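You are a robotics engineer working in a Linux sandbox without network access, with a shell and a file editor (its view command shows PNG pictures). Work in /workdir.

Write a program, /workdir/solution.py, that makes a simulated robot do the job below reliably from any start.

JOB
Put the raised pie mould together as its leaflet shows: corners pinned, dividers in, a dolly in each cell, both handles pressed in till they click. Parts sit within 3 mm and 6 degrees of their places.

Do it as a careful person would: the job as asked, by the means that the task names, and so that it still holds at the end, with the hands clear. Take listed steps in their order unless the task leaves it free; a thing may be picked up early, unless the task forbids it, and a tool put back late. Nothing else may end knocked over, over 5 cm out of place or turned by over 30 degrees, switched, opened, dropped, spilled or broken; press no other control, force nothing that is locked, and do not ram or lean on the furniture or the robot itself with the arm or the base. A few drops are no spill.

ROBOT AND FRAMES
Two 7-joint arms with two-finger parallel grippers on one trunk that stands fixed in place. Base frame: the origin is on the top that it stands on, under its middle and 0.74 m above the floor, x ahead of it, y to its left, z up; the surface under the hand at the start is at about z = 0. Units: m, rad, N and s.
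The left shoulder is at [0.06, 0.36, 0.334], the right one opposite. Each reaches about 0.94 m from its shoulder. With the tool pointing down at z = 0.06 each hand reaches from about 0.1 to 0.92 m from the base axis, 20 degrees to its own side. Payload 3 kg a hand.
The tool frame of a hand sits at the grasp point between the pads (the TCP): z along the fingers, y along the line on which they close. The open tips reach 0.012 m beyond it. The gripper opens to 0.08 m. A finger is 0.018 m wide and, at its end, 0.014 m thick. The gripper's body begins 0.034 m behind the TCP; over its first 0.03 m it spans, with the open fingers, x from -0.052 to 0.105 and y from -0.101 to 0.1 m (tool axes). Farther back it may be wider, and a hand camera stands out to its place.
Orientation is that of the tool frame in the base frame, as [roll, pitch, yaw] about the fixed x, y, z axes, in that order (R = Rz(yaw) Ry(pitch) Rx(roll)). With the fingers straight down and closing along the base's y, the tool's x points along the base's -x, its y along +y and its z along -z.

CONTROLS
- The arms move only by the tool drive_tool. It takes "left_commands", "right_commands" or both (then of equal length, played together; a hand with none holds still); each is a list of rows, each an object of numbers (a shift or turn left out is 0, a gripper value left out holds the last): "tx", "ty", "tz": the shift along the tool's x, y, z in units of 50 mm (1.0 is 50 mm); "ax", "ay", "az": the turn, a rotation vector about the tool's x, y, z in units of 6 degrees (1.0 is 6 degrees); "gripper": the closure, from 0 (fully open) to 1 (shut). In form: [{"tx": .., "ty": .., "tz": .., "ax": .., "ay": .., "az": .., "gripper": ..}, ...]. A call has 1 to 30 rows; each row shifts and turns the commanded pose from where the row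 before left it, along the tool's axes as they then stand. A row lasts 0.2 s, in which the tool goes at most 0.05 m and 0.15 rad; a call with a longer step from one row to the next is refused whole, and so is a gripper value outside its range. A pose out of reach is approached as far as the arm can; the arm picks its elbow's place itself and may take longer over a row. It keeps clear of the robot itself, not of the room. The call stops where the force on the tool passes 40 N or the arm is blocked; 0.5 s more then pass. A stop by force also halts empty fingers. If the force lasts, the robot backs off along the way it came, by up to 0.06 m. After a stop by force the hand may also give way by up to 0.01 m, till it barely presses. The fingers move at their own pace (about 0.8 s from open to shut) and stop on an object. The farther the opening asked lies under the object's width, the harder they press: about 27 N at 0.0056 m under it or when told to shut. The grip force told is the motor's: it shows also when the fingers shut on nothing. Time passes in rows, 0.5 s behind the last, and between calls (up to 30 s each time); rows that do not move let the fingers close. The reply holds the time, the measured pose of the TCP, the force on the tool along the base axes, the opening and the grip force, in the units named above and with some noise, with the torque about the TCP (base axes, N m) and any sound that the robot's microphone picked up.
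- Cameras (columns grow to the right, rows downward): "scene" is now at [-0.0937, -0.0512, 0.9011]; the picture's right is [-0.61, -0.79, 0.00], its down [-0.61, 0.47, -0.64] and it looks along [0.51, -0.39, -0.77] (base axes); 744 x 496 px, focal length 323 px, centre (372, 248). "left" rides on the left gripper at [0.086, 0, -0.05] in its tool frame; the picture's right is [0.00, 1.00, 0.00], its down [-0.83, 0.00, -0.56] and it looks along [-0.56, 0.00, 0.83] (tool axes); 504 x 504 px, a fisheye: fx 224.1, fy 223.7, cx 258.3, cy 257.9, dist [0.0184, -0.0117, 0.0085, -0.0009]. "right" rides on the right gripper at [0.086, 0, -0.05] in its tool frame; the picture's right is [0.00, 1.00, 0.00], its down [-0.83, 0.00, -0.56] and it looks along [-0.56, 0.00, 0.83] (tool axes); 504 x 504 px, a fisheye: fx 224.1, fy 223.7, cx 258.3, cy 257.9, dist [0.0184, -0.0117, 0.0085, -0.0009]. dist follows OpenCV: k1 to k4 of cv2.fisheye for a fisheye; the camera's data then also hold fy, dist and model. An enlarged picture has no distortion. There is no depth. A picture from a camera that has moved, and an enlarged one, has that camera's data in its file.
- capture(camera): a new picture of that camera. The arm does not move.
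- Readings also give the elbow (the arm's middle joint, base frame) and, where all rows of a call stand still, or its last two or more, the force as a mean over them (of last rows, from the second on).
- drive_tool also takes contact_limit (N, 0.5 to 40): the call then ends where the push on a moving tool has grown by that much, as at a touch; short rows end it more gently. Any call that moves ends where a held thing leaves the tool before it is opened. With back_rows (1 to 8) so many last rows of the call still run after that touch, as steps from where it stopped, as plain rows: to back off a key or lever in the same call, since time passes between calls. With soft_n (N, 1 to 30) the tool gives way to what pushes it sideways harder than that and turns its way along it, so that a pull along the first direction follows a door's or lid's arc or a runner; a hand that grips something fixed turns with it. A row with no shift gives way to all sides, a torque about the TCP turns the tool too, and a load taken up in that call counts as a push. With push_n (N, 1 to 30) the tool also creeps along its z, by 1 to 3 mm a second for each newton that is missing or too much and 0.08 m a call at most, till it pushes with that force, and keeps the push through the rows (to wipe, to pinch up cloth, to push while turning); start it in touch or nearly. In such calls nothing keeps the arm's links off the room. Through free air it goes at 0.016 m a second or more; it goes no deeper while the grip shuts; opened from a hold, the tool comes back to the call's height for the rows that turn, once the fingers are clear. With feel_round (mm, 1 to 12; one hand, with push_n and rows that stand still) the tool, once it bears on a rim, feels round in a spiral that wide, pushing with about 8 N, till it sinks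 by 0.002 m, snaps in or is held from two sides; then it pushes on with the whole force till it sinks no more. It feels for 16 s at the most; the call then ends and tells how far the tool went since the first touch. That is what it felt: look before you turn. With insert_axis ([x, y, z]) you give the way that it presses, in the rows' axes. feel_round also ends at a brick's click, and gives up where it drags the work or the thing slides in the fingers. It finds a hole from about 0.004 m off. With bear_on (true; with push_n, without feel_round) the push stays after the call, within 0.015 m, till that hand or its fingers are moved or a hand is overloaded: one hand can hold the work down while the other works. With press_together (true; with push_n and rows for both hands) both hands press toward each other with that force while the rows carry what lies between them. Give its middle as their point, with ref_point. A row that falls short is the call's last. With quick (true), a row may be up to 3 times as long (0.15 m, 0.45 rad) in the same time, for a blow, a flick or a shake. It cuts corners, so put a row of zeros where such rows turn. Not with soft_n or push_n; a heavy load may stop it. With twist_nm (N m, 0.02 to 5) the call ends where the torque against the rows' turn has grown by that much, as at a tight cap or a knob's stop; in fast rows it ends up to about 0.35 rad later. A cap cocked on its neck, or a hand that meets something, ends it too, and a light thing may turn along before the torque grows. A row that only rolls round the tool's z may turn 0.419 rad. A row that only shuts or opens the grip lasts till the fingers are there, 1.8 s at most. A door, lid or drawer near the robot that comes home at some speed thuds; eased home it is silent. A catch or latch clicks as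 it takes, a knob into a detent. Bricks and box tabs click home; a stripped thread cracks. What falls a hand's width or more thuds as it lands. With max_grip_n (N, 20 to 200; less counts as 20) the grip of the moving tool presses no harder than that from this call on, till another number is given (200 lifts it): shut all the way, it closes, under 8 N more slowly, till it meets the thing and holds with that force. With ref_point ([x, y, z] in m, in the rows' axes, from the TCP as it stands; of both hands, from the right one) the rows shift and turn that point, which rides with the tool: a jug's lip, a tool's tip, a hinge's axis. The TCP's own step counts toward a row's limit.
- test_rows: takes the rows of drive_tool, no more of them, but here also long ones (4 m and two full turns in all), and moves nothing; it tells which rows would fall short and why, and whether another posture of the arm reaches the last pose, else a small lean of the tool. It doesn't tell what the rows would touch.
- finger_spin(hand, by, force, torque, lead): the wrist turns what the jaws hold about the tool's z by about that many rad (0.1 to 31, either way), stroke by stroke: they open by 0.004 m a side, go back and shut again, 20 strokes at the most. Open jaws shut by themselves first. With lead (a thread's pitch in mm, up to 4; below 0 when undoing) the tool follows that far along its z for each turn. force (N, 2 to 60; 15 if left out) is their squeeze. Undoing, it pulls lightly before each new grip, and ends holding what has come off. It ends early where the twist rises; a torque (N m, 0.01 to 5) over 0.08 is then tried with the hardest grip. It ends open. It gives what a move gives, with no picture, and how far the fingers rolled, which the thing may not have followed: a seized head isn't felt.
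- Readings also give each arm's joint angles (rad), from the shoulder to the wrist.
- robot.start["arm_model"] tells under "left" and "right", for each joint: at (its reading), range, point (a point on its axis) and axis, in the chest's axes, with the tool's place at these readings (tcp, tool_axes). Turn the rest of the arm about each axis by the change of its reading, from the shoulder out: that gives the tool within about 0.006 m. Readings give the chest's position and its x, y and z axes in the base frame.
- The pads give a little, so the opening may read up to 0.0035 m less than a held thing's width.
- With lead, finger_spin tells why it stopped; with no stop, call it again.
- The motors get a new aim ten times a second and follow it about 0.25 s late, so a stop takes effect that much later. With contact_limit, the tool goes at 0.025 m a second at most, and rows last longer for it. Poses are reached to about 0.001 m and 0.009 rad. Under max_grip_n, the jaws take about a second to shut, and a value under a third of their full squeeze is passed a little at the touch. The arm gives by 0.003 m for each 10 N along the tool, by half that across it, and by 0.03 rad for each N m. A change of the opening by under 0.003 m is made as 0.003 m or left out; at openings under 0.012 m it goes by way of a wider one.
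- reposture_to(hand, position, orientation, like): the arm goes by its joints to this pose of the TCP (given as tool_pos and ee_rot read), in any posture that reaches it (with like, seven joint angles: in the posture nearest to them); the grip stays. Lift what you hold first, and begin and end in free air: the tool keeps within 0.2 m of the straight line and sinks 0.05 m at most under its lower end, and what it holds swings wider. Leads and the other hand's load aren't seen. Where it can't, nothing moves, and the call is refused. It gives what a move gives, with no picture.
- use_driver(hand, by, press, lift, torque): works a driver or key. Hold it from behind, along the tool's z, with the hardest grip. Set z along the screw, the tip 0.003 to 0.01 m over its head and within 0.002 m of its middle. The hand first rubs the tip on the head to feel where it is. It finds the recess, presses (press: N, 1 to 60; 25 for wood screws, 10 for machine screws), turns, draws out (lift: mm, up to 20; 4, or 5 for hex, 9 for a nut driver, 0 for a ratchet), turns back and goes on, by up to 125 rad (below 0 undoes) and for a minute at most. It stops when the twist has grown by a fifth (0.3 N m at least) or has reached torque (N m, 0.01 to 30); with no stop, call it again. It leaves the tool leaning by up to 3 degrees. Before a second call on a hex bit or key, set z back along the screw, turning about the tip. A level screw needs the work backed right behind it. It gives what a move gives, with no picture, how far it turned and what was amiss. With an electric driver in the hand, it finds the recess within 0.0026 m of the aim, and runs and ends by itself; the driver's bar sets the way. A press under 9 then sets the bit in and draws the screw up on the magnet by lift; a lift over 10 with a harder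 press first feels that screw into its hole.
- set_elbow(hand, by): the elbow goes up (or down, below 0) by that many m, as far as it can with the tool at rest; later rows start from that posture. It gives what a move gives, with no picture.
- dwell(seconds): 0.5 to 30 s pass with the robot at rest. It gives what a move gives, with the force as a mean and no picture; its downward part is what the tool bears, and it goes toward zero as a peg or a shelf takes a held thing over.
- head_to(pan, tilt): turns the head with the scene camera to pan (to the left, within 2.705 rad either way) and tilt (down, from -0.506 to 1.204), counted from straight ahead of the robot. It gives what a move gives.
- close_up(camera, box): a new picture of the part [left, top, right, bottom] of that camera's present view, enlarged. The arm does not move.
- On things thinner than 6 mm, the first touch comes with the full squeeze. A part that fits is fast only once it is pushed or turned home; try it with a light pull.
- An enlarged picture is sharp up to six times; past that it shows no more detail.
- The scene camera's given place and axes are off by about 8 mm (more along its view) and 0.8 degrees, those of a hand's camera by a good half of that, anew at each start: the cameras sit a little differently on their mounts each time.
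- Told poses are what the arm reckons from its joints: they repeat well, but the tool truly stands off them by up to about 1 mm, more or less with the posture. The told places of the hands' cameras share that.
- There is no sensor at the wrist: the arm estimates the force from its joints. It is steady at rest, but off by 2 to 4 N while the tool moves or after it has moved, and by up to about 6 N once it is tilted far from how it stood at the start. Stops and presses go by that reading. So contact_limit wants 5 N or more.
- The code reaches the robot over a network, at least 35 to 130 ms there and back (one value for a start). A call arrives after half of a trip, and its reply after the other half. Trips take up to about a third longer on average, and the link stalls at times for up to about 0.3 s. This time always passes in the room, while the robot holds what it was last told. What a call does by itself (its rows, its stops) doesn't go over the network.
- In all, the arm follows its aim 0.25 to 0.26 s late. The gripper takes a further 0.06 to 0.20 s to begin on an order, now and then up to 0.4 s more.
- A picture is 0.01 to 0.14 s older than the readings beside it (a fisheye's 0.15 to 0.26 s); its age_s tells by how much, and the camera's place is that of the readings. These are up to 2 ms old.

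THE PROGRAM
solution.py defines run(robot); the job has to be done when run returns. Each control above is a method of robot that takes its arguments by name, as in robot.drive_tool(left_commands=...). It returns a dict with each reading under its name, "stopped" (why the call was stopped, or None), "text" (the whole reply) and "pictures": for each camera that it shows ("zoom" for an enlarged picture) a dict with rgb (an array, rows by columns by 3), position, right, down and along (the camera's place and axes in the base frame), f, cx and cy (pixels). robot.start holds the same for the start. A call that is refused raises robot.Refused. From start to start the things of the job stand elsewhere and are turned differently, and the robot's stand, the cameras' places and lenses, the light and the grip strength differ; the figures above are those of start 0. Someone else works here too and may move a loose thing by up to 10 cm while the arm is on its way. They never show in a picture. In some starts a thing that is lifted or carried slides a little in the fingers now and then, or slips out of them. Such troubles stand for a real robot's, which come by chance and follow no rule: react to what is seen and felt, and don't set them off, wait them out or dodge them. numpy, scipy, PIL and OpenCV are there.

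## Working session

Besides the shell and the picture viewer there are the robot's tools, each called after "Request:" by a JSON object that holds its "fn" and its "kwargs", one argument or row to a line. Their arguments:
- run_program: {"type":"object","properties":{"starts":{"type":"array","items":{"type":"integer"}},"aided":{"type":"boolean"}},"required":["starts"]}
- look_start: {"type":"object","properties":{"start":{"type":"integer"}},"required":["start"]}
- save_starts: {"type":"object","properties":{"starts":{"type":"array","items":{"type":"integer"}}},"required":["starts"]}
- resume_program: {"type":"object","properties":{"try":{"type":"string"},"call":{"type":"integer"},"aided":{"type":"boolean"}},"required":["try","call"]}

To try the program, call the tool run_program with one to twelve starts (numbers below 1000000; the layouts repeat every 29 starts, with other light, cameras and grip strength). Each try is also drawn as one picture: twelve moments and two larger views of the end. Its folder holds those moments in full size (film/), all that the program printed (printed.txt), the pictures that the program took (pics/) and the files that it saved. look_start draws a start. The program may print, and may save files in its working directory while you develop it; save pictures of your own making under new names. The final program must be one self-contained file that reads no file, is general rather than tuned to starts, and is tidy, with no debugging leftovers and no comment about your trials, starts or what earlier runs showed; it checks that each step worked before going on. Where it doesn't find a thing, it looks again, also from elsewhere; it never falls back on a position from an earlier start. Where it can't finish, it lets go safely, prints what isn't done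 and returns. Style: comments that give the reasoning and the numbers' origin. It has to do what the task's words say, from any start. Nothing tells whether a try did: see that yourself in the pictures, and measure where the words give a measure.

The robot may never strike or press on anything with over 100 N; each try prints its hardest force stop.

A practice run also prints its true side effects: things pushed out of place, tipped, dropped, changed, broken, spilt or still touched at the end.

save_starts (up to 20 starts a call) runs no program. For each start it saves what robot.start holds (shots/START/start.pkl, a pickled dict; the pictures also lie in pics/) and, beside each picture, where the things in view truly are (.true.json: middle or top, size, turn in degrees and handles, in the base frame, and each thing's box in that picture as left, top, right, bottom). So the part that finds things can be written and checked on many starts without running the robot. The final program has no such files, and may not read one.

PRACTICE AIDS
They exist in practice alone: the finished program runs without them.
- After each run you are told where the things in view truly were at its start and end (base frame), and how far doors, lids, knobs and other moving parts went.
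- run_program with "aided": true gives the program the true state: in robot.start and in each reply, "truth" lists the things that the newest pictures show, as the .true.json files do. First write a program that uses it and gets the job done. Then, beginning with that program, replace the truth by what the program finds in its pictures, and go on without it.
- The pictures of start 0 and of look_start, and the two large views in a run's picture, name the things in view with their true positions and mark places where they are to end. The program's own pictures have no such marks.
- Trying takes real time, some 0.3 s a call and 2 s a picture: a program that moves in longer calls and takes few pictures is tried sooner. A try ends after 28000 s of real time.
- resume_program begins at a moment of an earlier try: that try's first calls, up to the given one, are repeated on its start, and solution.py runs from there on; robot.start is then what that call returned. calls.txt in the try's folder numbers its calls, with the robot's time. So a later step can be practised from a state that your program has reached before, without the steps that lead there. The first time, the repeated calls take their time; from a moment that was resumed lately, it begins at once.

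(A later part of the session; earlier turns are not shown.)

```bash
cd /workdir && cat src/e_stray.py src/f_arm.py
```

```text
# ----------------------------------------------------------------------- fallen parts

SIDES = unit(RNG.normal(size=(400, 3)))  # directions from which a part may be seen


@functools.cache
def outlines(shape):
    """For each of the SIDES: 40 points on the edges seen from it, their directions, their length."""
    rows = []
    for side in SIDES:
        eye = shape.middle() + 0.25 * side
        points = shape.edges_from(eye)
        length = np.cumsum(~shape.hides(eye, points, -0.1 * MM) * norm(np.cross(shape.along, side)))
        pick = np.searchsorted(length, np.linspace(0, length[-1], 42)[1:-1])
        rows.append((points[pick] - shape.middle(), shape.along[pick], length[-1]))
    return [np.array(column, np.float32) for column in zip(*rows)]


def changed(view, before):
    """Pixels at or near a change of colour since a picture from the same pose (to 2 px)."""
    new, old = (cv2.GaussianBlur(v.log, (0, 0), 0.8) for v in (view, before))
    new -= np.median((new - old)[40:300, 100:400], (0, 1))
    near = np.ones((5, 5))
    beyond = np.maximum(new - cv2.dilate(old, near), cv2.erode(old, near) - new).max(2)
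    return np.clip(cv2.dilate(beyond, np.ones((7, 7))) / 0.04 - 1, 0, 1)


def pixel_size(view):
    """Of a pixel on the table, a little to the side of the camera."""
    return 1.1 * view.camera[2, 3] / view.data["f"]


def strange_edges(scene, view):
    """The edges in a picture that no known thing explains: twice their heading, complex."""
    rows, columns = np.gradient(cv2.GaussianBlur(view.log, (0, 0), 0.8), axis=(0, 1))
    doubled = ((rows - 1j * columns) ** 2).mean(2)
    strength = abs(doubled)
    weight = strength / (cv2.dilate(strength, np.ones((5, 5))) + 1e-12)
    for before in scene.first_views:
        if view.fisheye and abs(before.camera - view.camera).max() < 0.02:
            weight *= changed(view, before)
    radius = max(round(1.5 * MM / pixel_size(view)), 2)
    for thing in scene.present():
        T = inv(view.camera) @ thing.pose
        for uv in seen_edges(view, thing.shape, T, scene.screens(view, thing))[1]:
            cv2.circle(weight, np.rint(uv).astype(int), radius, 0, -1)
    for shape, T in view.hand[:2]:
        uv = view.pixels(apply(T, shape.corners())).clip(-9999, 9999)
        cv2.fillConvexPoly(weight, cv2.convexHull(uv.astype(np.int32)), 0)
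    return doubled / (strength + 0.025 ** 2) * weight


class Hunt:
    """Searches pictures for a part in any pose: many guesses, of which the best breed."""

    def __init__(self, scene, part, views):
        self.scene, self.part, self.views = scene, part, views
        self.edges = [strange_edges(scene, view) for view in views]

    def score(self, turns, middles, blur):
        """Length of the drawn edges that lie along strange ones, less a share for the rest."""
        points, along, length = outlines(self.part.shape)
        total = np.zeros(len(turns))
        for view, edges in zip(self.views, self.edges):
            width = max(blur / pixel_size(view), 1)
            field = gaussian_filter(edges, width) * width  # about 1 on a lone edge
            field = np.pad(field / np.maximum(abs(field), 1), 1)
            R = (view.camera[:3, :3].T @ turns).astype(np.float32)
            P = apply(inv(view.camera), middles).astype(np.float32)[:, None]
            side = ((-P @ R)[:, 0] @ SIDES.T.astype(np.float32)).argmax(1)
            P = points[side] @ R.swapaxes(1, 2) + P
            uv = view.pixels(P)
            run = (view.pixels(P + MM * along[side] @ R.swapaxes(1, 2)) - uv) @ [1, 1j] + 1e-9
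            u, v = np.rint(uv + 1).clip(0, np.array(field.shape[::-1]) - 1).astype(int).T
            match = (field[v, u].T * run.conj() / run).real.mean(1)
            total += (match - 0.1) * length[side] / length.max()
        return total / len(self.views)

    def guesses(self, spots, count):
        """Poses at the spots: lying on any side on what is there, or leaning on something."""
        shape = self.part.shape
        half = np.ptp(shape.corners(), axis=0) / 2
        axis = RNG.choice(3, count, p=half ** -2 / (half ** -2).sum())  # broad sides down, mostly
        angles = np.array([(0, PI / 2, 0), (PI / 2, 0, 0), (0, 0, 0)])[axis]
        turns = Rotation.from_euler("xyz", np.c_[PI * RNG.integers(2, size=count), np.zeros(count),
                                                 RNG.uniform(-PI, PI, count)])
        leaning = RNG.random(count) < 0.3
        tilts = Rotation.from_rotvec(RNG.normal(0, 0.4, (count, 3)) * leaning[:, None])
        turns = (tilts * turns * Rotation.from_rotvec(angles)).as_matrix()
        middles = spots[RNG.integers(len(spots), size=count)]
        middles[:, 2] += abs(turns[:, 2]) @ half
        return turns, middles

    def best(self, spots, count):
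        """The likeliest poses near the spots on the table, the best first."""
        spots = np.c_[spots, self.scene.ground(np.c_[spots, np.zeros(len(spots))])]
        busy, size = 0, norm(np.ptp(self.part.shape.corners(), axis=0))
        for view, edges in zip(self.views, self.edges):  # only where there are strange edges
            uv = view.pixels(apply(inv(view.camera), spots + (0, 0, 0.01)))
            crowd = cv2.GaussianBlur(abs(edges), (0, 0), size / 4 / pixel_size(view))
            busy = busy + np.sqrt(map_coordinates(crowd, uv.T[::-1], order=0))
        spots = spots[np.argsort(-busy)[:3000]]
        turns, middles = self.guesses(spots, count)
        for blur in np.array([4, 4, 3, 3, 2, 2, 1.5, 1, 1]) * MM:
            pieces = np.array_split(np.arange(len(turns)), len(turns) // 13000 + 1)
            score = np.concatenate([self.score(turns[i], middles[i], blur) for i in pieces])
            kept = self.distinct(turns, middles, score, 1.5 * blur, 200)
            parents = np.tile(kept, 40)
            shake = RNG.normal(size=(len(parents), 6)) * RNG.uniform(0, blur, (len(parents), 1))
            shake[:len(kept)] = 0
            turns = Rotation.from_rotvec(shake[:, 3:] * (6, 6, 2) / size).as_matrix() @ turns[parents]
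            middles, score = middles[parents] + shake[:, :3], score[kept]
        poses = np.tile(np.eye(4), (len(score), 1, 1))
        poses[:, :3, :3], poses[:, :3, 3] = turns[:len(score)], middles[:len(score)]
        kept = self.distinct(turns, middles, score, 0.008, 4)
        note('   hunt', self.part.name, score[kept].round(2), middles[kept[0]])
        return list(poses[kept] @ pose(-self.part.shape.middle()))

    def distinct(self, turns, middles, score, spacing, count):
        """The best guesses, leaving out those that fill nearly the same box as a better one."""
        order = np.argsort(-score)[:3000]
        half = np.ptp(self.part.shape.corners(), axis=0) / 2
        if not self.part.kind.turns:
            half[:2] = 0
        kept = []
        while len(order) and len(kept) < count:
            kept.append(order[0])
            sines = np.sqrt(abs(1 - (turns[order] * turns[order[0]]).sum(1) ** 2))
            reversed_ = turns[order, :, 2] @ turns[order[0], :, 2] < 0
            away = norm(middles[order] - middles[order[0]])
            away += np.minimum((sines * half).max(1) / 2 + reversed_, 0.01)
            order = order[away > spacing]
        return np.array(kept)


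def suspects(scene, part, top):
    """Yield poses in which a lost part seems to show in the pictures from above."""
    last = part.pose
    seats = scene.seats(part) + [(scene.base, T) for T in scene.open_places(part.kind)]
    for T in [last] + [holder.pose @ T for holder, T in seats]:
        part.put(T, None)
        seen = scene.measure(part, top.nearest(T), part.kind.play).support > SURE
        part.put(last, None)
        if seen:
            yield T
    hunt = Hunt(scene, part, top.views)
    spots = RNG.uniform((-0.05, scene.side, 0.001), (scene.back, scene.left, 0.001), (30000, 3))
    for leaflet in (thing for thing in scene.things if thing.shape is LEAFLET):
        spots = spots[Boxes.of([(LEAFLET, leaflet.pose)]).to_points(spots) > 0]
    while True:
        T = hunt.best(spots[:, :2], 100000)[0]
        yield T
        spots = spots[norm(spots - apply(T, part.shape.middle())) > 0.05]

# ------------------------------------------------------------------- arm's geometry
# The right arm of robot.start["arm_model"], as Denavit-Hartenberg rows (a, d, sin alpha).

FOOT = flat(0.06, -0.36, 0.001)
ROWS = ((0, 0.333, 0), (0, 0, -1), (0, 0.316, 1), (0.0825, 0, 1),
        (-0.0825, 0.384, -1), (0, 0, 1), (0.088, 0, 1))
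TOOL = flat(z=0.207)
SIGN, ZERO = np.array([1, 1, 1, -1, 1, -1, 1]), np.array([0, 0, 0, 0, 0, PI, PI])
LOW = np.array([-2.862, -1.727, -2.862, 0.105, -2.862, -0.575, -3.647])
HIGH = np.array([2.862, 1.727, 2.862, 3.036, 2.862, 3.124, 2.076])
JOINT_ROOM = 0.03
REST = np.array([0, -0.5, 0, 1.85, 0, 1.8, 0])  # hand 0.6 m up, above the other arm's work

# Its outline as chains of balls: (joint frame, radius, from, to, how many), in mm.
LIMBS = ((0, 75, (-80, 35, 30), (-80, -35, 30), 2), (0, 76, (0, 0, 20), (0, 0, 50), 2),
         (0, 64, (0, 0, 90), (0, 0, 120), 2),
         (1, 60, (0, 0, -180), (0, 0, -150), 2), (1, 60, (0, 0, -120), (0, -80, 0), 5),
         (2, 60, (0, 0, -40), (0, 0, 40), 3), (2, 60, (0, 0, 80), (0, -120, 0), 5),
         (2, 60, (0, -170, 0), (0, -170, 0), 1), (3, 60, (0, 0, -90), (82, 55, 0), 4),
         (4, 60, (0, 0, 0), (0, 0, 0), 1), (4, 60, (0, 0, 55), (-82, 80, 0), 4),
         (5, 58, (0, 0, -260), (0, 35, -180), 3), (5, 42, (0, 75, -140), (0, 90, -50), 4),
         (5, 55, (0, 75, 0), (0, 10, 0), 3), (6, 52, (44, 0, 0), (44, 0, 0), 1),
         (7, 50, (0, 0, -20), (0, 0, 85), 4))
BALL_FRAME = np.concatenate([[frame] * n for frame, _, _, _, n in LIMBS])
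BALL_RADIUS = np.concatenate([[radius] * n for _, radius, _, _, n in LIMBS]) * MM
BALL_MIDDLE = np.concatenate([np.linspace(a, b, n) for _, _, a, b, n in LIMBS]) * MM


def link(i, angle):
    a, d, sin_alpha = ROWS[i]
    c, s = np.cos(angle), np.sin(angle)
    T = np.tile(flat(z=d), np.shape(angle) + (1, 1))
    T[..., 0, 0], T[..., 0, 1], T[..., 1, 0], T[..., 1, 1] = c, -s, s, c
    return pose((a, 0, 0), (sin_alpha * PI / 2, 0, 0)) @ T


def joint_room(q):
    return np.minimum(q - LOW, HIGH - q).min(-1)


class Linkage:
    """Kinematics of one arm; the left one is the mirror image of the right."""

    def __init__(self, name):
        self.name = name
        self.side = np.array([1, 1 if name == "right" else -1, 1])
        self.mirror = np.outer([*self.side, 1], [*self.side, 1])
        self.shunned = []  # postures in which the arm did not do as it was told

    def chain(self, q):
        """Frames of the foot, the seven joints and the tool, for one posture or many."""
        angle = np.asarray(q) * SIGN + ZERO
        frames = [np.tile(FOOT, angle.shape[:-1] + (1, 1))]
        for i in range(7):
            frames.append(frames[-1] @ link(i, angle[..., i]))
        return np.stack(frames + [frames[-1] @ TOOL], -3) * self.mirror

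    def balls(self, frames):
        at = frames[..., BALL_FRAME, :, :]
        return (at[..., :3, :3] @ (BALL_MIDDLE * self.side)[..., None])[..., 0] + at[..., :3, 3]

    def postures(self, T, count=130):
        """Postures that put the tool at T: closed form for each of many angles of joint 7."""
        T = T * self.mirror
        t7 = np.tile(np.linspace(LOW[6], HIGH[6], count) + PI, 4)
        wrist_over, shoulder = np.repeat([0, 0, 1, 1], count), np.repeat([1, -1, 1, -1], count)
        R6 = T[:3, :3] @ link(6, t7)[:, :3, :3].swapaxes(1, 2)
        wrist = (T @ inv(TOOL))[:3, 3] - ROWS[6][0] * R6[:, :, 0]
        v = np.einsum("nij,ni->nj", R6, raised(FOOT, ROWS[0][1])[:3, 3] - wrist)
        upper, crank, fore = ROWS[2][1], ROWS[3][0], ROWS[4][1]
        l1, l2 = np.hypot(upper, crank), np.hypot(fore, crank)
        with np.errstate(invalid="ignore"):  # out of reach gives NaN, which fails the last test
            t4 = np.arccos((l1 ** 2 + l2 ** 2 - norm(v) ** 2) / (2 * l1 * l2))
            t4 -= PI + np.arctan2(crank, upper) + np.arctan2(crank, fore)
            a = crank - crank * np.cos(t4) - upper * np.sin(t4)
            b = crank * np.sin(t4) - upper * np.cos(t4) - fore
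            t5 = np.arcsin(v[:, 2] / a)
            t5 = np.where(wrist_over, PI - t5, t5)
            t6 = np.arctan2(b, a * np.cos(t5)) - np.arctan2(v[:, 1], v[:, 0])
            R3 = R6 @ (link(3, t4) @ link(4, t5) @ link(5, t6))[:, :3, :3].swapaxes(1, 2)
            t2 = shoulder * np.arccos(np.clip(R3[:, 2, 2], -1, 1))
            t1 = np.arctan2(shoulder * R3[:, 1, 2], shoulder * R3[:, 0, 2])
            t3 = np.arctan2(shoulder * R3[:, 2, 1], -shoulder * R3[:, 2, 0])
            q = (np.stack([t1, t2, t3, t4, t5, t6, t7], 1) - ZERO) * SIGN
            q = wrap(q - (LOW + HIGH) / 2) + (LOW + HIGH) / 2
            return q[joint_room(q) > JOINT_ROOM]

    def follow(self, q, T):
        """Postures after a short straight move to T by least joint motion, as drive_tool goes."""
        for _ in range(3):
            F = self.chain(q) * self.mirror
            axes, tool, goal = F[:, 1:8, :3, 2] * SIGN[:, None], F[:, 8], T * self.mirror
            J = np.concatenate([np.cross(axes, tool[:, None, :3, 3] - F[:, 1:8, :3, 3]), axes], 2)
            turn = np.cross(tool[:, :3, :3], goal[None, :3, :3], axis=1).sum(2) / 2
            miss = np.concatenate([goal[:3, 3] - tool[:, :3, 3], turn], 1)[..., None]
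            q = q + (J @ np.linalg.solve(J.swapaxes(1, 2) @ J + 1e-6 * np.eye(6), miss))[..., 0]
        return q


# ------------------------------------------------------------------------ free room

class Boxes:
    """Boxes with their middles, axes and half sizes."""

    def __init__(self, middle, axes, half):
        self.middle, self.axes, self.half = middle, axes, half

    @staticmethod
    def of(items):
        rows = [(apply(T, (low + high) / 2), T[:3, :3], (high - low) / 2)
                for shape, T in items for low, high in shape.boxes]
        return Boxes(*map(np.array, zip(*rows)))

    def to_points(self, points):
        """Distance from each point to the nearest box."""
        local = points @ np.hstack(self.axes) - (self.middle[:, None] @ self.axes).ravel()
        beyond = np.maximum(abs(local) - self.half.ravel(), 0) ** 2
        return np.sqrt((beyond[..., 0::3] + beyond[..., 1::3] + beyond[..., 2::3]).min(-1))

    def lowest(self, poses):
        """Height of the lowest corner, for each pose of these boxes."""
        up = poses[:, 2, :3]
        reach = (abs(up @ self.axes) * self.half[:, None]).sum(2)
        return (self.middle @ up.T - reach).min(0) + poses[:, 2, 3]

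    def to_boxes(self, other, poses, enough=0.04):
        """For each pose of the other boxes, a lower bound on their distance from these."""
        middle = other.middle @ poses[:, :3, :3].swapaxes(1, 2) + poses[:, None, :3, 3]
        local = middle @ np.hstack(self.axes) - (self.middle[:, None] @ self.axes).ravel()
        local = local.reshape(*middle.shape[:2], -1, 3)
        rough = norm(np.maximum(abs(local) - self.half, 0)) - norm(other.half)[:, None]
        n, i, j = np.nonzero(rough < enough)
        R = self.axes[j].swapaxes(1, 2) @ poses[n, :3, :3] @ other.axes[i]
        d, mine, theirs = local[n, i, j], self.half[j], other.half[i]
        gap_a = abs(d) - mine - (abs(R) @ theirs[..., None])[..., 0]
        gap_b = abs(d[:, None] @ R)[:, 0] - theirs - (mine[:, None] @ abs(R))[:, 0]
        out = np.full(len(poses), enough)
        np.minimum.at(out, n, np.maximum(norm(np.maximum(gap_a, 0)), norm(np.maximum(gap_b, 0))))
        return out


def hand_shapes(gap):
    fingers = [(FINGER, flat(yaw=k * PI) @ flat(y=gap / 2)) for k in (0, 1)]
    return fingers + [(PALM, np.eye(4)), (CAMERA, np.eye(4))]


class Room:
    """How much free room an arm has among the things, with an opening and perhaps a load."""

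    def __init__(self, scene, arm, gap, without=None, load=None):
        self.arm = arm
        fixed, sheet, wedge = Shape(), Shape(), Shape()
        fixed.block((-2000, 2000), (-2000, scene.side / MM - 15), (0, 2000))  # side wall
        fixed.block((scene.back / MM, 2000), (-2000, 2000), (0, 2000))        # back wall
        fixed.block((-110, 80), (-28, 28), (0, 102))                          # camera mast
        fixed.block((-120, 0), (-18, 18), (0, 1000))
        fixed.block((100, 700), (scene.left / MM, 900), (0, 50))              # the other kit
        sheet.block((-210, 210), (0, 327), (-60, 2))
        wedge.block((-210, 210), (95, 190), (0, 133))
        resting = arm.other.chain(arm.other.q)
        self.other = arm.other.balls(resting)
        large = [(fixed, np.eye(4))] + [(shape, resting[8] @ T) for shape, T in hand_shapes(0.08)]
        small = [(TABLE, np.eye(4))]
        for thing in scene.present():
            if thing.shape is LEAFLET:
                large += [(wedge, thing.pose), (sheet, thing.pose @ pose(turn=(LEAFLET_SLOPE, 0, 0)))]
            elif without is None or without not in (thing, thing.holder):
                small.append((thing.shape, thing.pose))
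        self.large, self.small = Boxes.of(large), Boxes.of(small)
        self.hand = Boxes.of(hand_shapes(gap) + ([load] if load else []))
        self.body = Boxes.of(hand_shapes(gap)[2:])

    def for_hand(self, tools):
        """Room round the hand; less is counted near the large things, which are known roughly."""
        return np.minimum(self.large.to_boxes(self.hand, tools, 0.044) - 0.004,
                          self.small.to_boxes(self.hand, tools))

    def for_arm(self, frames):
        """Room between the arm and the things, the other arm, itself and its own hand."""
        balls, r = self.arm.balls(frames), BALL_RADIUS
        trunk, moving = BALL_FRAME <= 2, BALL_FRAME > 0
        wrist, before_wrist = slice(-12, None), slice(0, -9)
        room = (self.large.to_points(balls[:, moving]) - r[moving]).min(1)
        n, k = np.nonzero((balls[..., 2] - r < 0.15) & ~trunk)
        np.minimum.at(room, n, self.small.to_points(balls[n, k]) - r[k])
        itself = norm(balls[:, wrist, None] - balls[:, None, trunk]) - r[trunk] - r[wrist, None]
        other = cdist(balls[:, ~trunk].reshape(-1, 3), self.other) - r
        other = other.min(1).reshape(len(balls), -1) - r[~trunk]
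        both = np.concatenate([balls[:, before_wrist], self.other + 0 * balls], 1)
        both = (both - frames[:, 8, None, :3, 3]) @ frames[:, 8, :3, :3]
        # The drive stops by itself where palm or camera come within 35 mm of the robot.
        hand = np.minimum(self.hand.to_points(both), self.body.to_points(both) - 0.024)
        hand = hand - np.r_[r[before_wrist], r]
        return np.min([room, itself.min((1, 2)), other.min(1), hand.min(1)], 0)
```

```bash
cd /workdir && cat src/g_plan.py src/h_robot.py
```

```text
# -------------------------------------------------------------------------- planning

ARM_ROOM = 0.014   # the balls stand for the arm to within about 6 mm
HAND_ROOM = 0.002  # straight above a measured part the hand keeps its line to 1 mm
LIFT = 0.13        # takes a part well over the tallest thing, a dolly in its cell (103 mm)

# Leans of the hand, best first.  A slight one shows the camera a part's lower end, a strong
# one reaches nearer to the arm's foot or keeps the hand off a wall.
LEANS = (0.2, 0.1, 0.0, 0.3, -0.1, 0.45, -0.2, 0.6, -0.35, 0.8, -0.5, 1.0, -0.7, 1.15, 1.3)


def strain(room, q):
    """How unwelcome postures are: near a joint's end or near anything; inf if too near."""
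    free, joints = room.for_arm(room.arm.chain(q)), joint_room(q)
    cost = (np.maximum(0.06 - free, 0) / 0.03) ** 2 + (np.maximum(0.3 - joints, 0) / 0.2) ** 2
    for posture in room.arm.shunned:
        cost += 5 * (abs(q - posture).max(1) < 0.4)
    return np.where((free > ARM_ROOM) & (joints > JOINT_ROOM), cost, np.inf)


def backed(T, by):
    """A tool pose drawn back: straight up, or as steeply as slanting pads allow."""
    closing = T[:3, 1]
    return pose(by * unit(Z - closing * closing[2] * (abs(closing[2]) > 0.15))) @ T


def descents(room, T, least):
    """Postures, at least `least` above T, from which the tool goes straight down to it."""
    found = [np.zeros((0, 8))]
    free = room.for_hand(np.array([backed(T, z) for z in np.linspace(0, LIFT, 16)])).min()
    q = room.arm.postures(T) if free > HAND_ROOM else []
    cost = np.zeros(len(q))
    for z in np.linspace(0, LIFT, 5):
        if not len(q):
            break
        before, q = q, room.arm.follow(q, backed(T, z))
        # Near a singular posture the elbow swings far, or flips, in a short move of the tool.
        swing = abs(q - before).max(1) / 0.4
        flip = 0.45 / np.hypot(np.sin(q[:, 1]), np.cos(q[:, 2]))
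        cost = np.maximum(cost, strain(room, q) + swing ** 4 + flip ** 4)
        q, cost = q[cost < 9], cost[cost < 9]
        if z >= least:
            found.append(np.c_[q, cost + 10 * (LIFT - z) + (0.002 / free) ** 2])
    found = np.vstack(found)
    return found[:, :7], found[:, 7]


@functools.cache
def grips(kind):
    """(cost, tool on the part, width between the pads) of every grip, the handiest first."""
    part, body = Boxes.of([(kind.shape, np.eye(4))]), Boxes.of(hand_shapes(0)[2:])
    found = []
    for (rank, lean), hold in itertools.product(enumerate(LEANS), kind.holds):
        corner = 10.3 * np.cos(lean) + 8.9 * abs(np.sin(lean))  # of a fingertip, below the TCP
        hand = (pose((hold.shift * MM, 0, 0), (hold.slant, 0, 0))
                @ in_mm(0, 0, corner - (4 if hold.slant else 0)) @ hand_down(0, lean))
        for yaw in np.arange(0, 360, 22.5 if hold.heading is None else 180) + (hold.heading or 0):
            grip = in_mm(0, 0, hold.floor, yaw) @ hand
            if part.to_boxes(body, grip[None])[0] > 0.004:
                cost = 0.15 * (rank + hold.floor - kind.holds[0].floor)
                cost += hold.cost + 0.1 * abs(hold.shift) + 3 * abs(hold.slant)
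                found.append((cost, grip, hold.width * MM))
    return sorted(found, key=lambda row: row[0])


def pinches(kind, ahead, lean, skew, count):
    """Random grips at a kind's PINCHES as rows like those of grips(), the firmest first.

    The tool points along `ahead` (part's frame), give or take `lean` about the line on which
    the fingers close; that line is off square by up to `skew`, which the pads set right.
    """
    part, rows = Boxes.of([(kind.shape, np.eye(4))]), []
    for xs, zs, axis, width in PINCHES[kind]:
        if abs(axis @ ahead) > 0.8:
            continue
        across, draw = unit(np.cross(axis, ahead)), functools.partial(RNG.uniform, size=count)
        points = np.c_[draw(*xs) * RNG.choice([-1, 1], count), np.zeros(count), draw(*zs)]
        thick = kind in (DOLLY, PIN)
        yaw, roll, tilt = skew * draw(-1, 1) ** 3, skew * thick * draw(-1, 1), draw(-lean, lean)
        turn = Rotation.from_euler("ZXZ", np.c_[yaw, roll, PI * RNG.integers(2, size=count)])
        R = np.c_[across, axis, np.cross(across, axis)] @ turn.as_matrix()
        # How far the fingertips go past the pinch: a thin part on the table leaves no room.
        depth = draw(-1, 10) if skew else np.full(count, 10)
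        corner = 10.3 * abs(np.cos(tilt)) + 8.9 * abs(np.sin(tilt))
        tools = np.tile(np.eye(4), (count, 1, 1))
        tools[:, :3, 3] = (points + (depth - corner)[:, None] * R[:, :, 2]) * MM
        tools[:, :3, :3] = R @ Rotation.from_rotvec(np.outer(tilt, Y)).as_matrix()
        span = 3 * np.ceil((width / np.cos(yaw) + 18 * abs(np.tan(yaw)) - width - 0.5) / 3) + width
        cost = (0.3 * (10 - depth) + 0.05 * norm(points - kind.shape.middle() / MM)
                + 8 * abs(yaw) + 3 * abs(roll) + abs(tilt) * bool(skew))
        # A leaning finger reaches a flat thing with its corner only: ask for 12 mm of pad.
        firm = (depth + 3 > 6 * abs(np.sin(2 * tilt))) & (span < 74)
        for gap in np.unique(span[firm]):
            chosen = np.flatnonzero(firm & (span == gap))
            free = part.to_boxes(Boxes.of(hand_shapes((gap + 10) * MM)), tools[chosen], 0.003)
            rows += [(cost[i], tools[i], gap * MM) for i in chosen[free > 0.002]]
    return sorted(rows, key=lambda row: row[0])


def stray_grips(taking, part):
    """Grips for a part that lies anyhow, of those for which the hand has room."""
    rows, found = pinches(part.kind, -part.pose[2, :3], 1.2, 0.45, 4000), []
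    for width in {row[2] for row in rows}:
        some = [row for row in rows if row[2] == width]
        free = taking.room(width).for_hand(part.pose @ np.array([row[1] for row in some]))
        found += itertools.compress(some, free > HAND_ROOM)
    return sorted(found, key=lambda row: row[0])


TAKE_PLAY, PUT_PLAY = 0.010, 0.007  # opening beyond the part's width


def fingertip(T):
    """Middle of the lower edge of the shut fingertips."""
    return min(apply(T, np.array([(-9, 0, 11.5), (9, 0, 11.5)]) * MM), key=lambda P: P[2])


def early(kind, grip):
    """How far above its place a part is let go because the fingers are in its way."""
    return max(kind.sunk + 0.0015 - fingertip(grip)[2], 0)


class Way:
    """One end of a transfer: descents of the hand round a part, worked out once each."""

    def __init__(self, scene, arm, part, play, least):
        self.room = functools.cache(lambda width: Room(scene, arm, width + play, without=part))
        self.least, self.known = least, {}

    def __call__(self, T, width):
        key = width, *T.round(4).ravel()
            self.known[key] = descents(self.room(width), T, self.least)


def way_to_take(scene, arm, part):
    return Way(scene, arm, part, TAKE_PLAY, 0.05)


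def way_to_put(scene, arm, part):
    return Way(scene, arm, part, PUT_PLAY, part.kind.gates[0] + 0.02)


# grip: the tool on the part.  place: the part on its new holder (None: the table).
# over_part and over_place: postures straight above the two.
Plan = collections.namedtuple("Plan", "cost part grip width holder place over_part over_place")


def plan_transfer(scene, arm, part, holder, places):
    """The best grip and postures to take a part to one of some places, or None."""
    kind, best = part.kind, None
    taking, putting = way_to_take(scene, arm, part), way_to_put(scene, arm, part)
    held = part.holder is arm
    turns = np.linspace(0, 2 * PI, kind.turns or 16, endpoint=False)
    places = [place @ flat(yaw=turn) for place in places for turn in turns]
    for extra, grip, width in [(0, inv(part.local), part.width)] if held else grips(kind):
        if best and best.cost < extra + 0.6:
            continue
        take, take_cost = (arm.q[None], np.zeros(1)) if held else taking(part.pose @ grip, width)
        above = early(kind, grip)
        for place in places if len(take) else ():
            put, put_cost = putting(raised(pose_of(holder) @ place @ grip, above), width)
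            if len(put):
                travel = abs(take - arm.q).max(1)[:, None] + 2 * abs(take[:, None] - put).max(2)
                cost = take_cost[:, None] + 1.5 * put_cost + 0.15 * travel + extra
                i, j = np.unravel_index(cost.argmin(), cost.shape)
                if not best or cost[i, j] < best.cost:
                    best = Plan(cost[i, j], part, grip, width, holder, place, take[i], put[j])
    return best


def plan_press(scene, arm, part):
    """A posture from which the shut fingertips go straight down onto a part's top."""
    room = Room(scene, arm, 0, without=part)
    top = apply(part.pose, part.shape.bounds()[1] * [0, 0, 1])
    for lean, yaw in itertools.product(LEANS, yaw_of(part.pose) + np.arange(8) * PI / 4):
        T = hand_down(yaw, lean)
        q, cost = descents(room, pose(top - fingertip(T)) @ T, 0.05)
        if len(q):
            return q[cost.argmin()]
    raise Trouble(f"the hand has no way to press on the {part.name}")


def floor_room(scene, thing, poses):
    """Free table round a thing if it stood at each of the poses."""
    ends = Shape()
    ends.block((-2000, 2000), (-2000, scene.side / MM), (0, 50))
    ends.block((-2000, 2000), (scene.left / MM, 2000), (0, 50))
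    ends.block((-2000, 0), (-2000, 2000), (0, 50))
    ends.block((0, 132), (-425, -295), (0, 50))  # the arm's foot
    others = [(other.shape, other.pose) for other in scene.present()
              if other is not thing and not other.holder]
    body = Boxes.of([(thing.shape, np.eye(4))])
    return Boxes.of(others + [(ends, np.eye(4))]).to_boxes(body, np.array(poses))


def free_spots(scene, part):
    """(holder, pose on it) where a part can be set down for a while."""
    spots = scene.seats(part)
    if part.kind in (DOLLY, HANDLE):  # these stand on the bare table, best well off the foot
        ring = [on_table(FOOT) @ flat(yaw=yaw) @ flat(reach) for reach in (0.35, 0.3, 0.4, 0.25)
                for yaw in sorted(np.arange(-1.5, 1.5, 0.15), key=abs)]
        spots += [(None, T) for T, free in zip(ring, floor_room(scene, part, ring)) if free > 0.03]
    return spots[:12]


def plan_relay(scene, arm, part, places):
    """A transfer to a free spot from which another grip takes the part on to its place."""
    for holder, T in free_spots(scene, part):
        later, twin = scene.imagine()
        twin[part].put(pose_of(holder) @ T, None)
        if plan_transfer(later, arm, twin[part], later.base, places):
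            plan = plan_transfer(scene, arm, part, holder, [T])
            if plan:
                return plan
    return None


def excess_strain(scene, arm, part, slots, place):
    """0 if a part goes from one of the slots to a place with ease, up to 30 if not at all."""
    taking, putting, least = way_to_take(scene, arm, part), way_to_put(scene, arm, part), 30
    for extra, grip, width in grips(part.kind):
        if least <= max(extra - 3.5, 0):
            break
        cost = putting(place @ grip, width)[1].min(initial=99) + max(extra, 1.5) - 4
        if cost < least:
            direct = any(len(taking(slot @ grip, width)[1]) for slot in slots)
            least = min(least, cost + (0 if direct else 8 if part.kind is HANDLE else 20))
    return max(least, 0)


def hardship(scene, arm, T, enough=np.inf):
    """How hard the outer places still to be filled are to reach if the base stands at T."""
    later, total = scene.imagine()[0], 0
    later.base.put(T, None)
    for kind in ORDER:
        slots = [part.pose for part in later.loose(kind)]
        for part, place in zip(later.loose(kind), later.open_places(kind)):
            if kind in (SHORT, LONG, HANDLE) and total < enough:
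                total += excess_strain(later, arm, part, slots, T @ place)
            part.put(T @ place, later.base)
    return total


def tow_path(start, change):
    return [start @ flat(*change * share) for share in np.linspace(0, 1, 7)[1:]]


def plan_tow(scene, arm, part):
    """A grip on a part in the base to drag the base by, if that makes the rest easier."""
    base, best = scene.base, None
    steps = np.arange(-0.15, 0.151, 0.015)
    # A part at the base's end can only pull it lengthwise; a long wall is near its middle.
    sideways, turns = (steps, np.arange(-0.45, 0.46, 0.15)) if part.kind is LONG else ([0], [0])
    changes = np.array(list(itertools.product(steps, sideways, [0], turns)))
    ends = np.array([base.pose @ flat(*change) for change in changes])
    price = 4 + 40 * norm(changes[:, :2]) + 10 * abs(changes[:, 3])
    # A quick guess at the hardship, to pick the few moves that are worth working out.
    spots = (ends[:, None] @ np.array(HANDLE.places + LONG.places))[..., :2, 3]
    crowding = (np.maximum(0.215 - norm(spots - FOOT[:2, 3]), 0)
                + np.maximum(scene.side + 0.15 - spots[..., 1], 0)).sum(1)
    needed = min(floor_room(scene, base, [base.pose])[0], 0.008) - 0.001
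    free = np.flatnonzero(floor_room(scene, base, ends) > needed)
    least = hardship(scene, arm, base.pose)
    for i in sorted(free, key=lambda i: price[i] + 300 * crowding[i])[:25]:
        path = tow_path(base.pose, changes[i])
        if price[i] < least and floor_room(scene, base, path).min() > needed:
            cost = price[i] + hardship(scene, arm, ends[i], least - price[i])
            plan = cost < least and plan_drag(scene, arm, part, path)
            if plan:
                least, best = cost, plan
    note('tow', least, best and (inv(base.pose) @ best.place)[:2, 3], best and yaw_of(inv(base.pose) @ best.place))
    return best


def plan_drag(scene, arm, part, path):
    """The handiest grip on a part in the base with which the arm can follow the base's path."""
    taking, best = way_to_take(scene, arm, part), None
    for extra, grip, width in grips(part.kind):
        over, cost = taking(part.pose @ grip, width)
        room = Room(scene, arm, width + TAKE_PLAY, without=scene.base)
        tools = [T @ part.local @ grip for T in [scene.base.pose] + path]
        tools.append(backed(tools[-1], 0.05))
        if len(over) and room.for_hand(np.array(tools)).min() > 0.008:
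            q = over
            for T in tools:
                q = arm.follow(q, T)
                cost = np.maximum(cost, strain(room, q))
            cost = cost + extra + 0.3 * abs(over - arm.q).max(1)
            if cost.min() < (best.cost if best else np.inf):
                best = Plan(cost.min(), part, grip, width, None, path[-1], over[cost.argmin()], None)
    return best


def plan_next(scene, arm, kind):
    """The next transfer of a part of that kind: to its place, or else to a spot on the way."""
    parts = sorted(scene.loose(kind), key=lambda part: -part.pose[1, 3])  # by the wall last
    parts, places = scene.riders(arm) or parts, scene.open_places(kind)
    plans = itertools.chain(
        (plan_transfer(scene, arm, part, scene.base, [T]) for T in places for part in parts),
        (plan_relay(scene, arm, part, places) for part in parts))
    return next(filter(None, plans), None)


class Route:
    """Finds postures between which the arm can go by its joints without touching anything."""

    # Room for the arm, room for the hand, height of the hand's or the load's lowest corner.
    NEEDS = np.array([0.025, 0.02, 0.125])

    def __init__(self, room, start, goal):
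        self.room, self.ends = room, np.array([start, goal])
        self.at_ends = self.margins(self.ends) - [0.002, 0.001, 0.004]

    def margins(self, q):
        frames = self.room.arm.chain(q)
        return np.c_[self.room.for_arm(frames), self.room.for_hand(frames[:, 8]),
                     self.room.hand.lowest(frames[:, 8])]

    def reach(self, a, b, ease):
        """Share of the line from a to b that is free; near a tight end less room has to do."""
        line = np.linspace(a, b, int(norm(b - a) / 0.04) + 3)
        away = np.maximum(cdist(line, self.ends) - 0.05, 0)[..., None] * [0.03, 0.03, 0.1]
        needs = np.minimum(self.NEEDS * (1 - 0.4 * ease), (self.at_ends + away * (1 - ease)).min(1))
        for first in range(0, len(line), 24):
            piece = slice(first, first + 24)
            free = (self.margins(line[piece]) > needs[piece]).all(1)
            if not free.all():
                return max(first + free.argmin() - 1, 0) / len(line)
        return 1

    def find(self):
        """Grow a tree from each end towards random postures till they meet, then cut corners."""
        trees = [[[end]] for end in self.ends]
        for attempt in range(1500):
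            ease, side = min(attempt / 600, 0.85), attempt % 2
            aim = self.ends[1]
            if attempt:
                about = self.ends[0] + RNG.random() * (self.ends[1] - self.ends[0])
                scatter = RNG.normal(size=7) * RNG.uniform(0.1, min(0.3 + attempt / 60, 1.5))
                aim = np.clip(about + scatter, LOW + 0.12, HIGH - 0.12)
            for tree in trees[side], trees[1 - side]:
                branch = tree[norm(np.array([b[-1] for b in tree]) - aim).argmin()]
                share = self.reach(branch[-1], aim, ease)
                if share == 0:
                    break
                aim = aim if share == 1 else branch[-1] + 0.8 * share * (aim - branch[-1])
                tree.append(branch + [aim])
            if share == 1:
                note('route', attempt)
                return self.shortened(trees[0][-1] + trees[1][-1][-2::-1], ease)
        raise Trouble("the arm has no free way")

    def shortened(self, path, ease):
        """Leave out the postures that are not needed and pull the others in."""
        def free(*postures):
            return all(self.reach(a, b, ease) == 1 for a, b in zip(postures, postures[1:]))

        out, i = path[:1], 0
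        while i < len(path) - 1:
            i = next(j for j in range(len(path) - 1, i, -1) if j == i + 1 or free(path[i], path[j]))
            out.append(path[i])
        for joints, i in itertools.product([1, *np.eye(7)] * 2, range(1, len(out) - 1)):
            nearer = out[i] + 0.5 * joints * ((out[i - 1] + out[i + 1]) / 2 - out[i])
            if free(out[i - 1], nearer, out[i + 1]):
                out[i] = nearer
        return out[1:]
# ----------------------------------------------------------------------- arm's drive

def told_camera(picture):
    T = pose(picture["position"])
    u, _, v = np.linalg.svd(np.stack([picture[k] for k in ("right", "down", "along")], 1))
    T[:3, :3] = u @ v
    return T


class Arm(Linkage):
    """One arm with its gripper and its camera."""

    def __init__(self, robot, name):
        super().__init__(name)
        self.robot, self.clicks, self.stop = robot, 0, ""
        self.read(robot.start)
        self.aim = self.tool  # rows count from the pose last commanded, not from the one reached
        self.lens = View(robot.start["pictures"][name], None)
        self.told_mount = inv(self.tool) @ told_camera(self.lens.data)
        self.mount, self.calibrated = self.told_mount, False

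    @property
    def pose(self):
        """Lets the hand be the holder of a thing."""
        return self.tool

    def read(self, reply):
        position, angles, self.q, self.gap, self.force = (
            np.array(reply[f"{self.name}_{key}"], float)
            for key in ("tool_pos", "ee_rot", "joint angles", "finger_gap", "wrist_force"))
        self.tool = pose(position, Rotation.from_euler("xyz", angles).as_rotvec())
        self.clicks += bool(re.search("heard:.*(snap|click)", reply["text"]))
        note('HEARD', re.search("heard:.*", reply["text"])[0], reply['time']) if 'heard:' in reply['text'] else 0
        _state['time'] = reply['time']  #dev

    def call(self, control, aim, **arguments):
        """Make one move; True unless something stopped it."""
        reply = control(**arguments)
        self.read(reply)
        note('   stop at', (inv(aim) @ self.tool)[:3, 3] * 1000) if aim is not None and 'blocked' in (reply['stopped'] or '') else 0
        self.aim = self.tool if reply["stopped"] else aim
        self.stop = reply["stopped"] or ""
        note('FEEL', re.sub('(left|right)_.*|chest.*|head.*', '', reply['text']).replace('\n', ' '), self.force) if 'push_n' in arguments else 0
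        note('STOP', reply['stopped'][:150], self.force, self.gap) if reply['stopped'] and 'as was asked' not in reply['stopped'] else 0
        return not reply["stopped"]

    def drive(self, rows, aim, **options):
        return self.call(self.robot.drive_tool, aim, **{f"{self.name}_commands": rows}, **options)

    def line(self, *poses, step=0.02, tries=3, **options):
        """Go straight from pose to pose, by at most step metres a row; True unless stopped."""
        rows = []
        for before, T in zip((self.aim, *poses), poses):
            change = inv(before) @ T
            shift, turn = change[:3, 3], turn_of(change)
            count = min(int(max(norm(shift) / step, norm(turn) / 0.1)) + 1, 30 // len(poses))
            for i in range(count):
                row = np.r_[shift @ pose(turn=turn * i / count)[:3, :3] / 0.05, turn / np.radians(6)]
                rows.append(dict(zip(("tx", "ty", "tz", "ax", "ay", "az"), (row / count).tolist())))
        if self.drive(rows, poses[-1], **options):
            return True
        # Joints that stick in a slow move count as blocked.  Go on unless a limb is named:
        # what the hand meets is felt as a force.
        stalled = re.search(r"blocked(;| \(hand on)", self.stop) and norm(self.force) < 5
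        if stalled and "contact_limit" in options and tries > 1:
            return self.line(poses[-1], step=step, tries=tries - 1, **options)
        return False

    def feel_in(self, force):
        """Press straight down and feel round by 3 mm for an opening; True if the tool sank in."""
        before = self.tool
        stopped = not self.drive([{"tz": 0.0}] * 2, None, push_n=force, feel_round=3,
                                 insert_axis=(-self.tool[2, :3]).tolist())
        self.aim = self.tool
        if not stopped:  # only a stop makes the commanded pose known again
            self.line(raised(self.aim, -0.012), step=0.002, contact_limit=6)
        return before[2, 3] - self.tool[2, 3] > 0.002

    def open_to(self, gap):
        self.drive([{"gripper": float(np.clip(1 - gap / 0.08, 0, 1))}], self.aim)

    def go(self, q, splits=3):
        """Go to a posture by the joints; False if the arm chose another one for that pose.

        A move that swings too wide or too low for one call is halved.  So is one that the
        robot refuses, as it does where the way leads through a singular posture.
        """
        frames = self.chain(np.linspace(self.q, q, 9))
        T, way = frames[-1, 8], frames[:, 8, :3, 3]
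        swing = norm(way - np.linspace(way[0], way[-1], 9)).max()
        sag = way[[0, -1], 2].min() - way[:, 2].min()
        free = None
        if swing < 0.17 and sag < 0.035:  # the task allows 0.2 and 0.05 m
            with contextlib.suppress(self.robot.Refused):
                angles = Rotation.from_matrix(T[:3, :3]).as_euler("xyz")
                free = self.call(self.robot.reposture_to, T, hand=self.name, like=q.tolist(),
                                 position=T[:3, 3].tolist(), orientation=angles.tolist())
            note('refused', self.q, q) if free is None else 0
        if free is None and splits:
            return self.go((self.q + q) / 2, splits - 1) and self.go(q, splits - 1)
        if free is None:  # so short a piece is as good as straight
            free = self.line(T)
        if not free:
            self.shunned.append(q)
            raise Trouble("the arm was stopped on its way")
        off = norm(self.balls(self.chain(self.q)) - self.balls(frames[-1])).max()
        note('off posture', self.q - q, off) if off > .015 else 0
        return off < 0.03

    def look(self, at=None):
        """A picture of the hand camera: all of it, or enlarged round the given points."""
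        if at is None:
            picture = self.robot.capture(camera=self.name)["pictures"][self.name]
        else:
            uv = self.lens.pixels(apply(inv(self.tool @ self.mount), at))
            # The palm fills the picture from row 430 down.
            low, high = np.clip(uv.min(0) - 15, 40, 350), np.clip(uv.max(0) + 15, 120, (464, 425))
            if max(high - low) > 330:  # an enlargement that wide is coarser than the fisheye
                return self.look()
            reply = self.robot.close_up(camera=self.name, box=np.r_[low, high].round().tolist())
            picture = reply["pictures"]["zoom"]
        hand = [(shape, inv(self.mount) @ T) for shape, T in hand_shapes(self.gap)[:3]]
        view = View(picture, told_camera(picture) @ inv(self.told_mount) @ self.mount, hand)
        keep(self, view)
        return view

    def calibrate(self):
        """Find where the camera truly sits from its pictures of the hand; True if that worked."""
        views = []
        for gap in (0.08, 0.04):
            self.open_to(gap)
            views.append((self.look(), draw_hand_edges(self.gap)))
        fingers = apply(self.tool, np.array([(0, -0.03, 0.02), (0, 0.03, -0.03)]))
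        views.append((self.look(fingers), views[-1][1]))
        mount = self.told_mount
        for spread in ((5, 5, 8, 8, 8, 8), (1, 1, 2, 8, 8, 8)):  # the task's figures, in mm and mrad
            fit = Fit([(view, edges, lambda x: inv(mount @ moved(x)), []) for view, edges in views],
                      np.array(spread) * 0.001)
            mount = mount @ moved(fit.x)
            note('calibrate', (fit.x * 1000).round(1), fit.support)
        if fit.support > SURE:
            self.mount, self.calibrated = mount, True
        return self.calibrated
```

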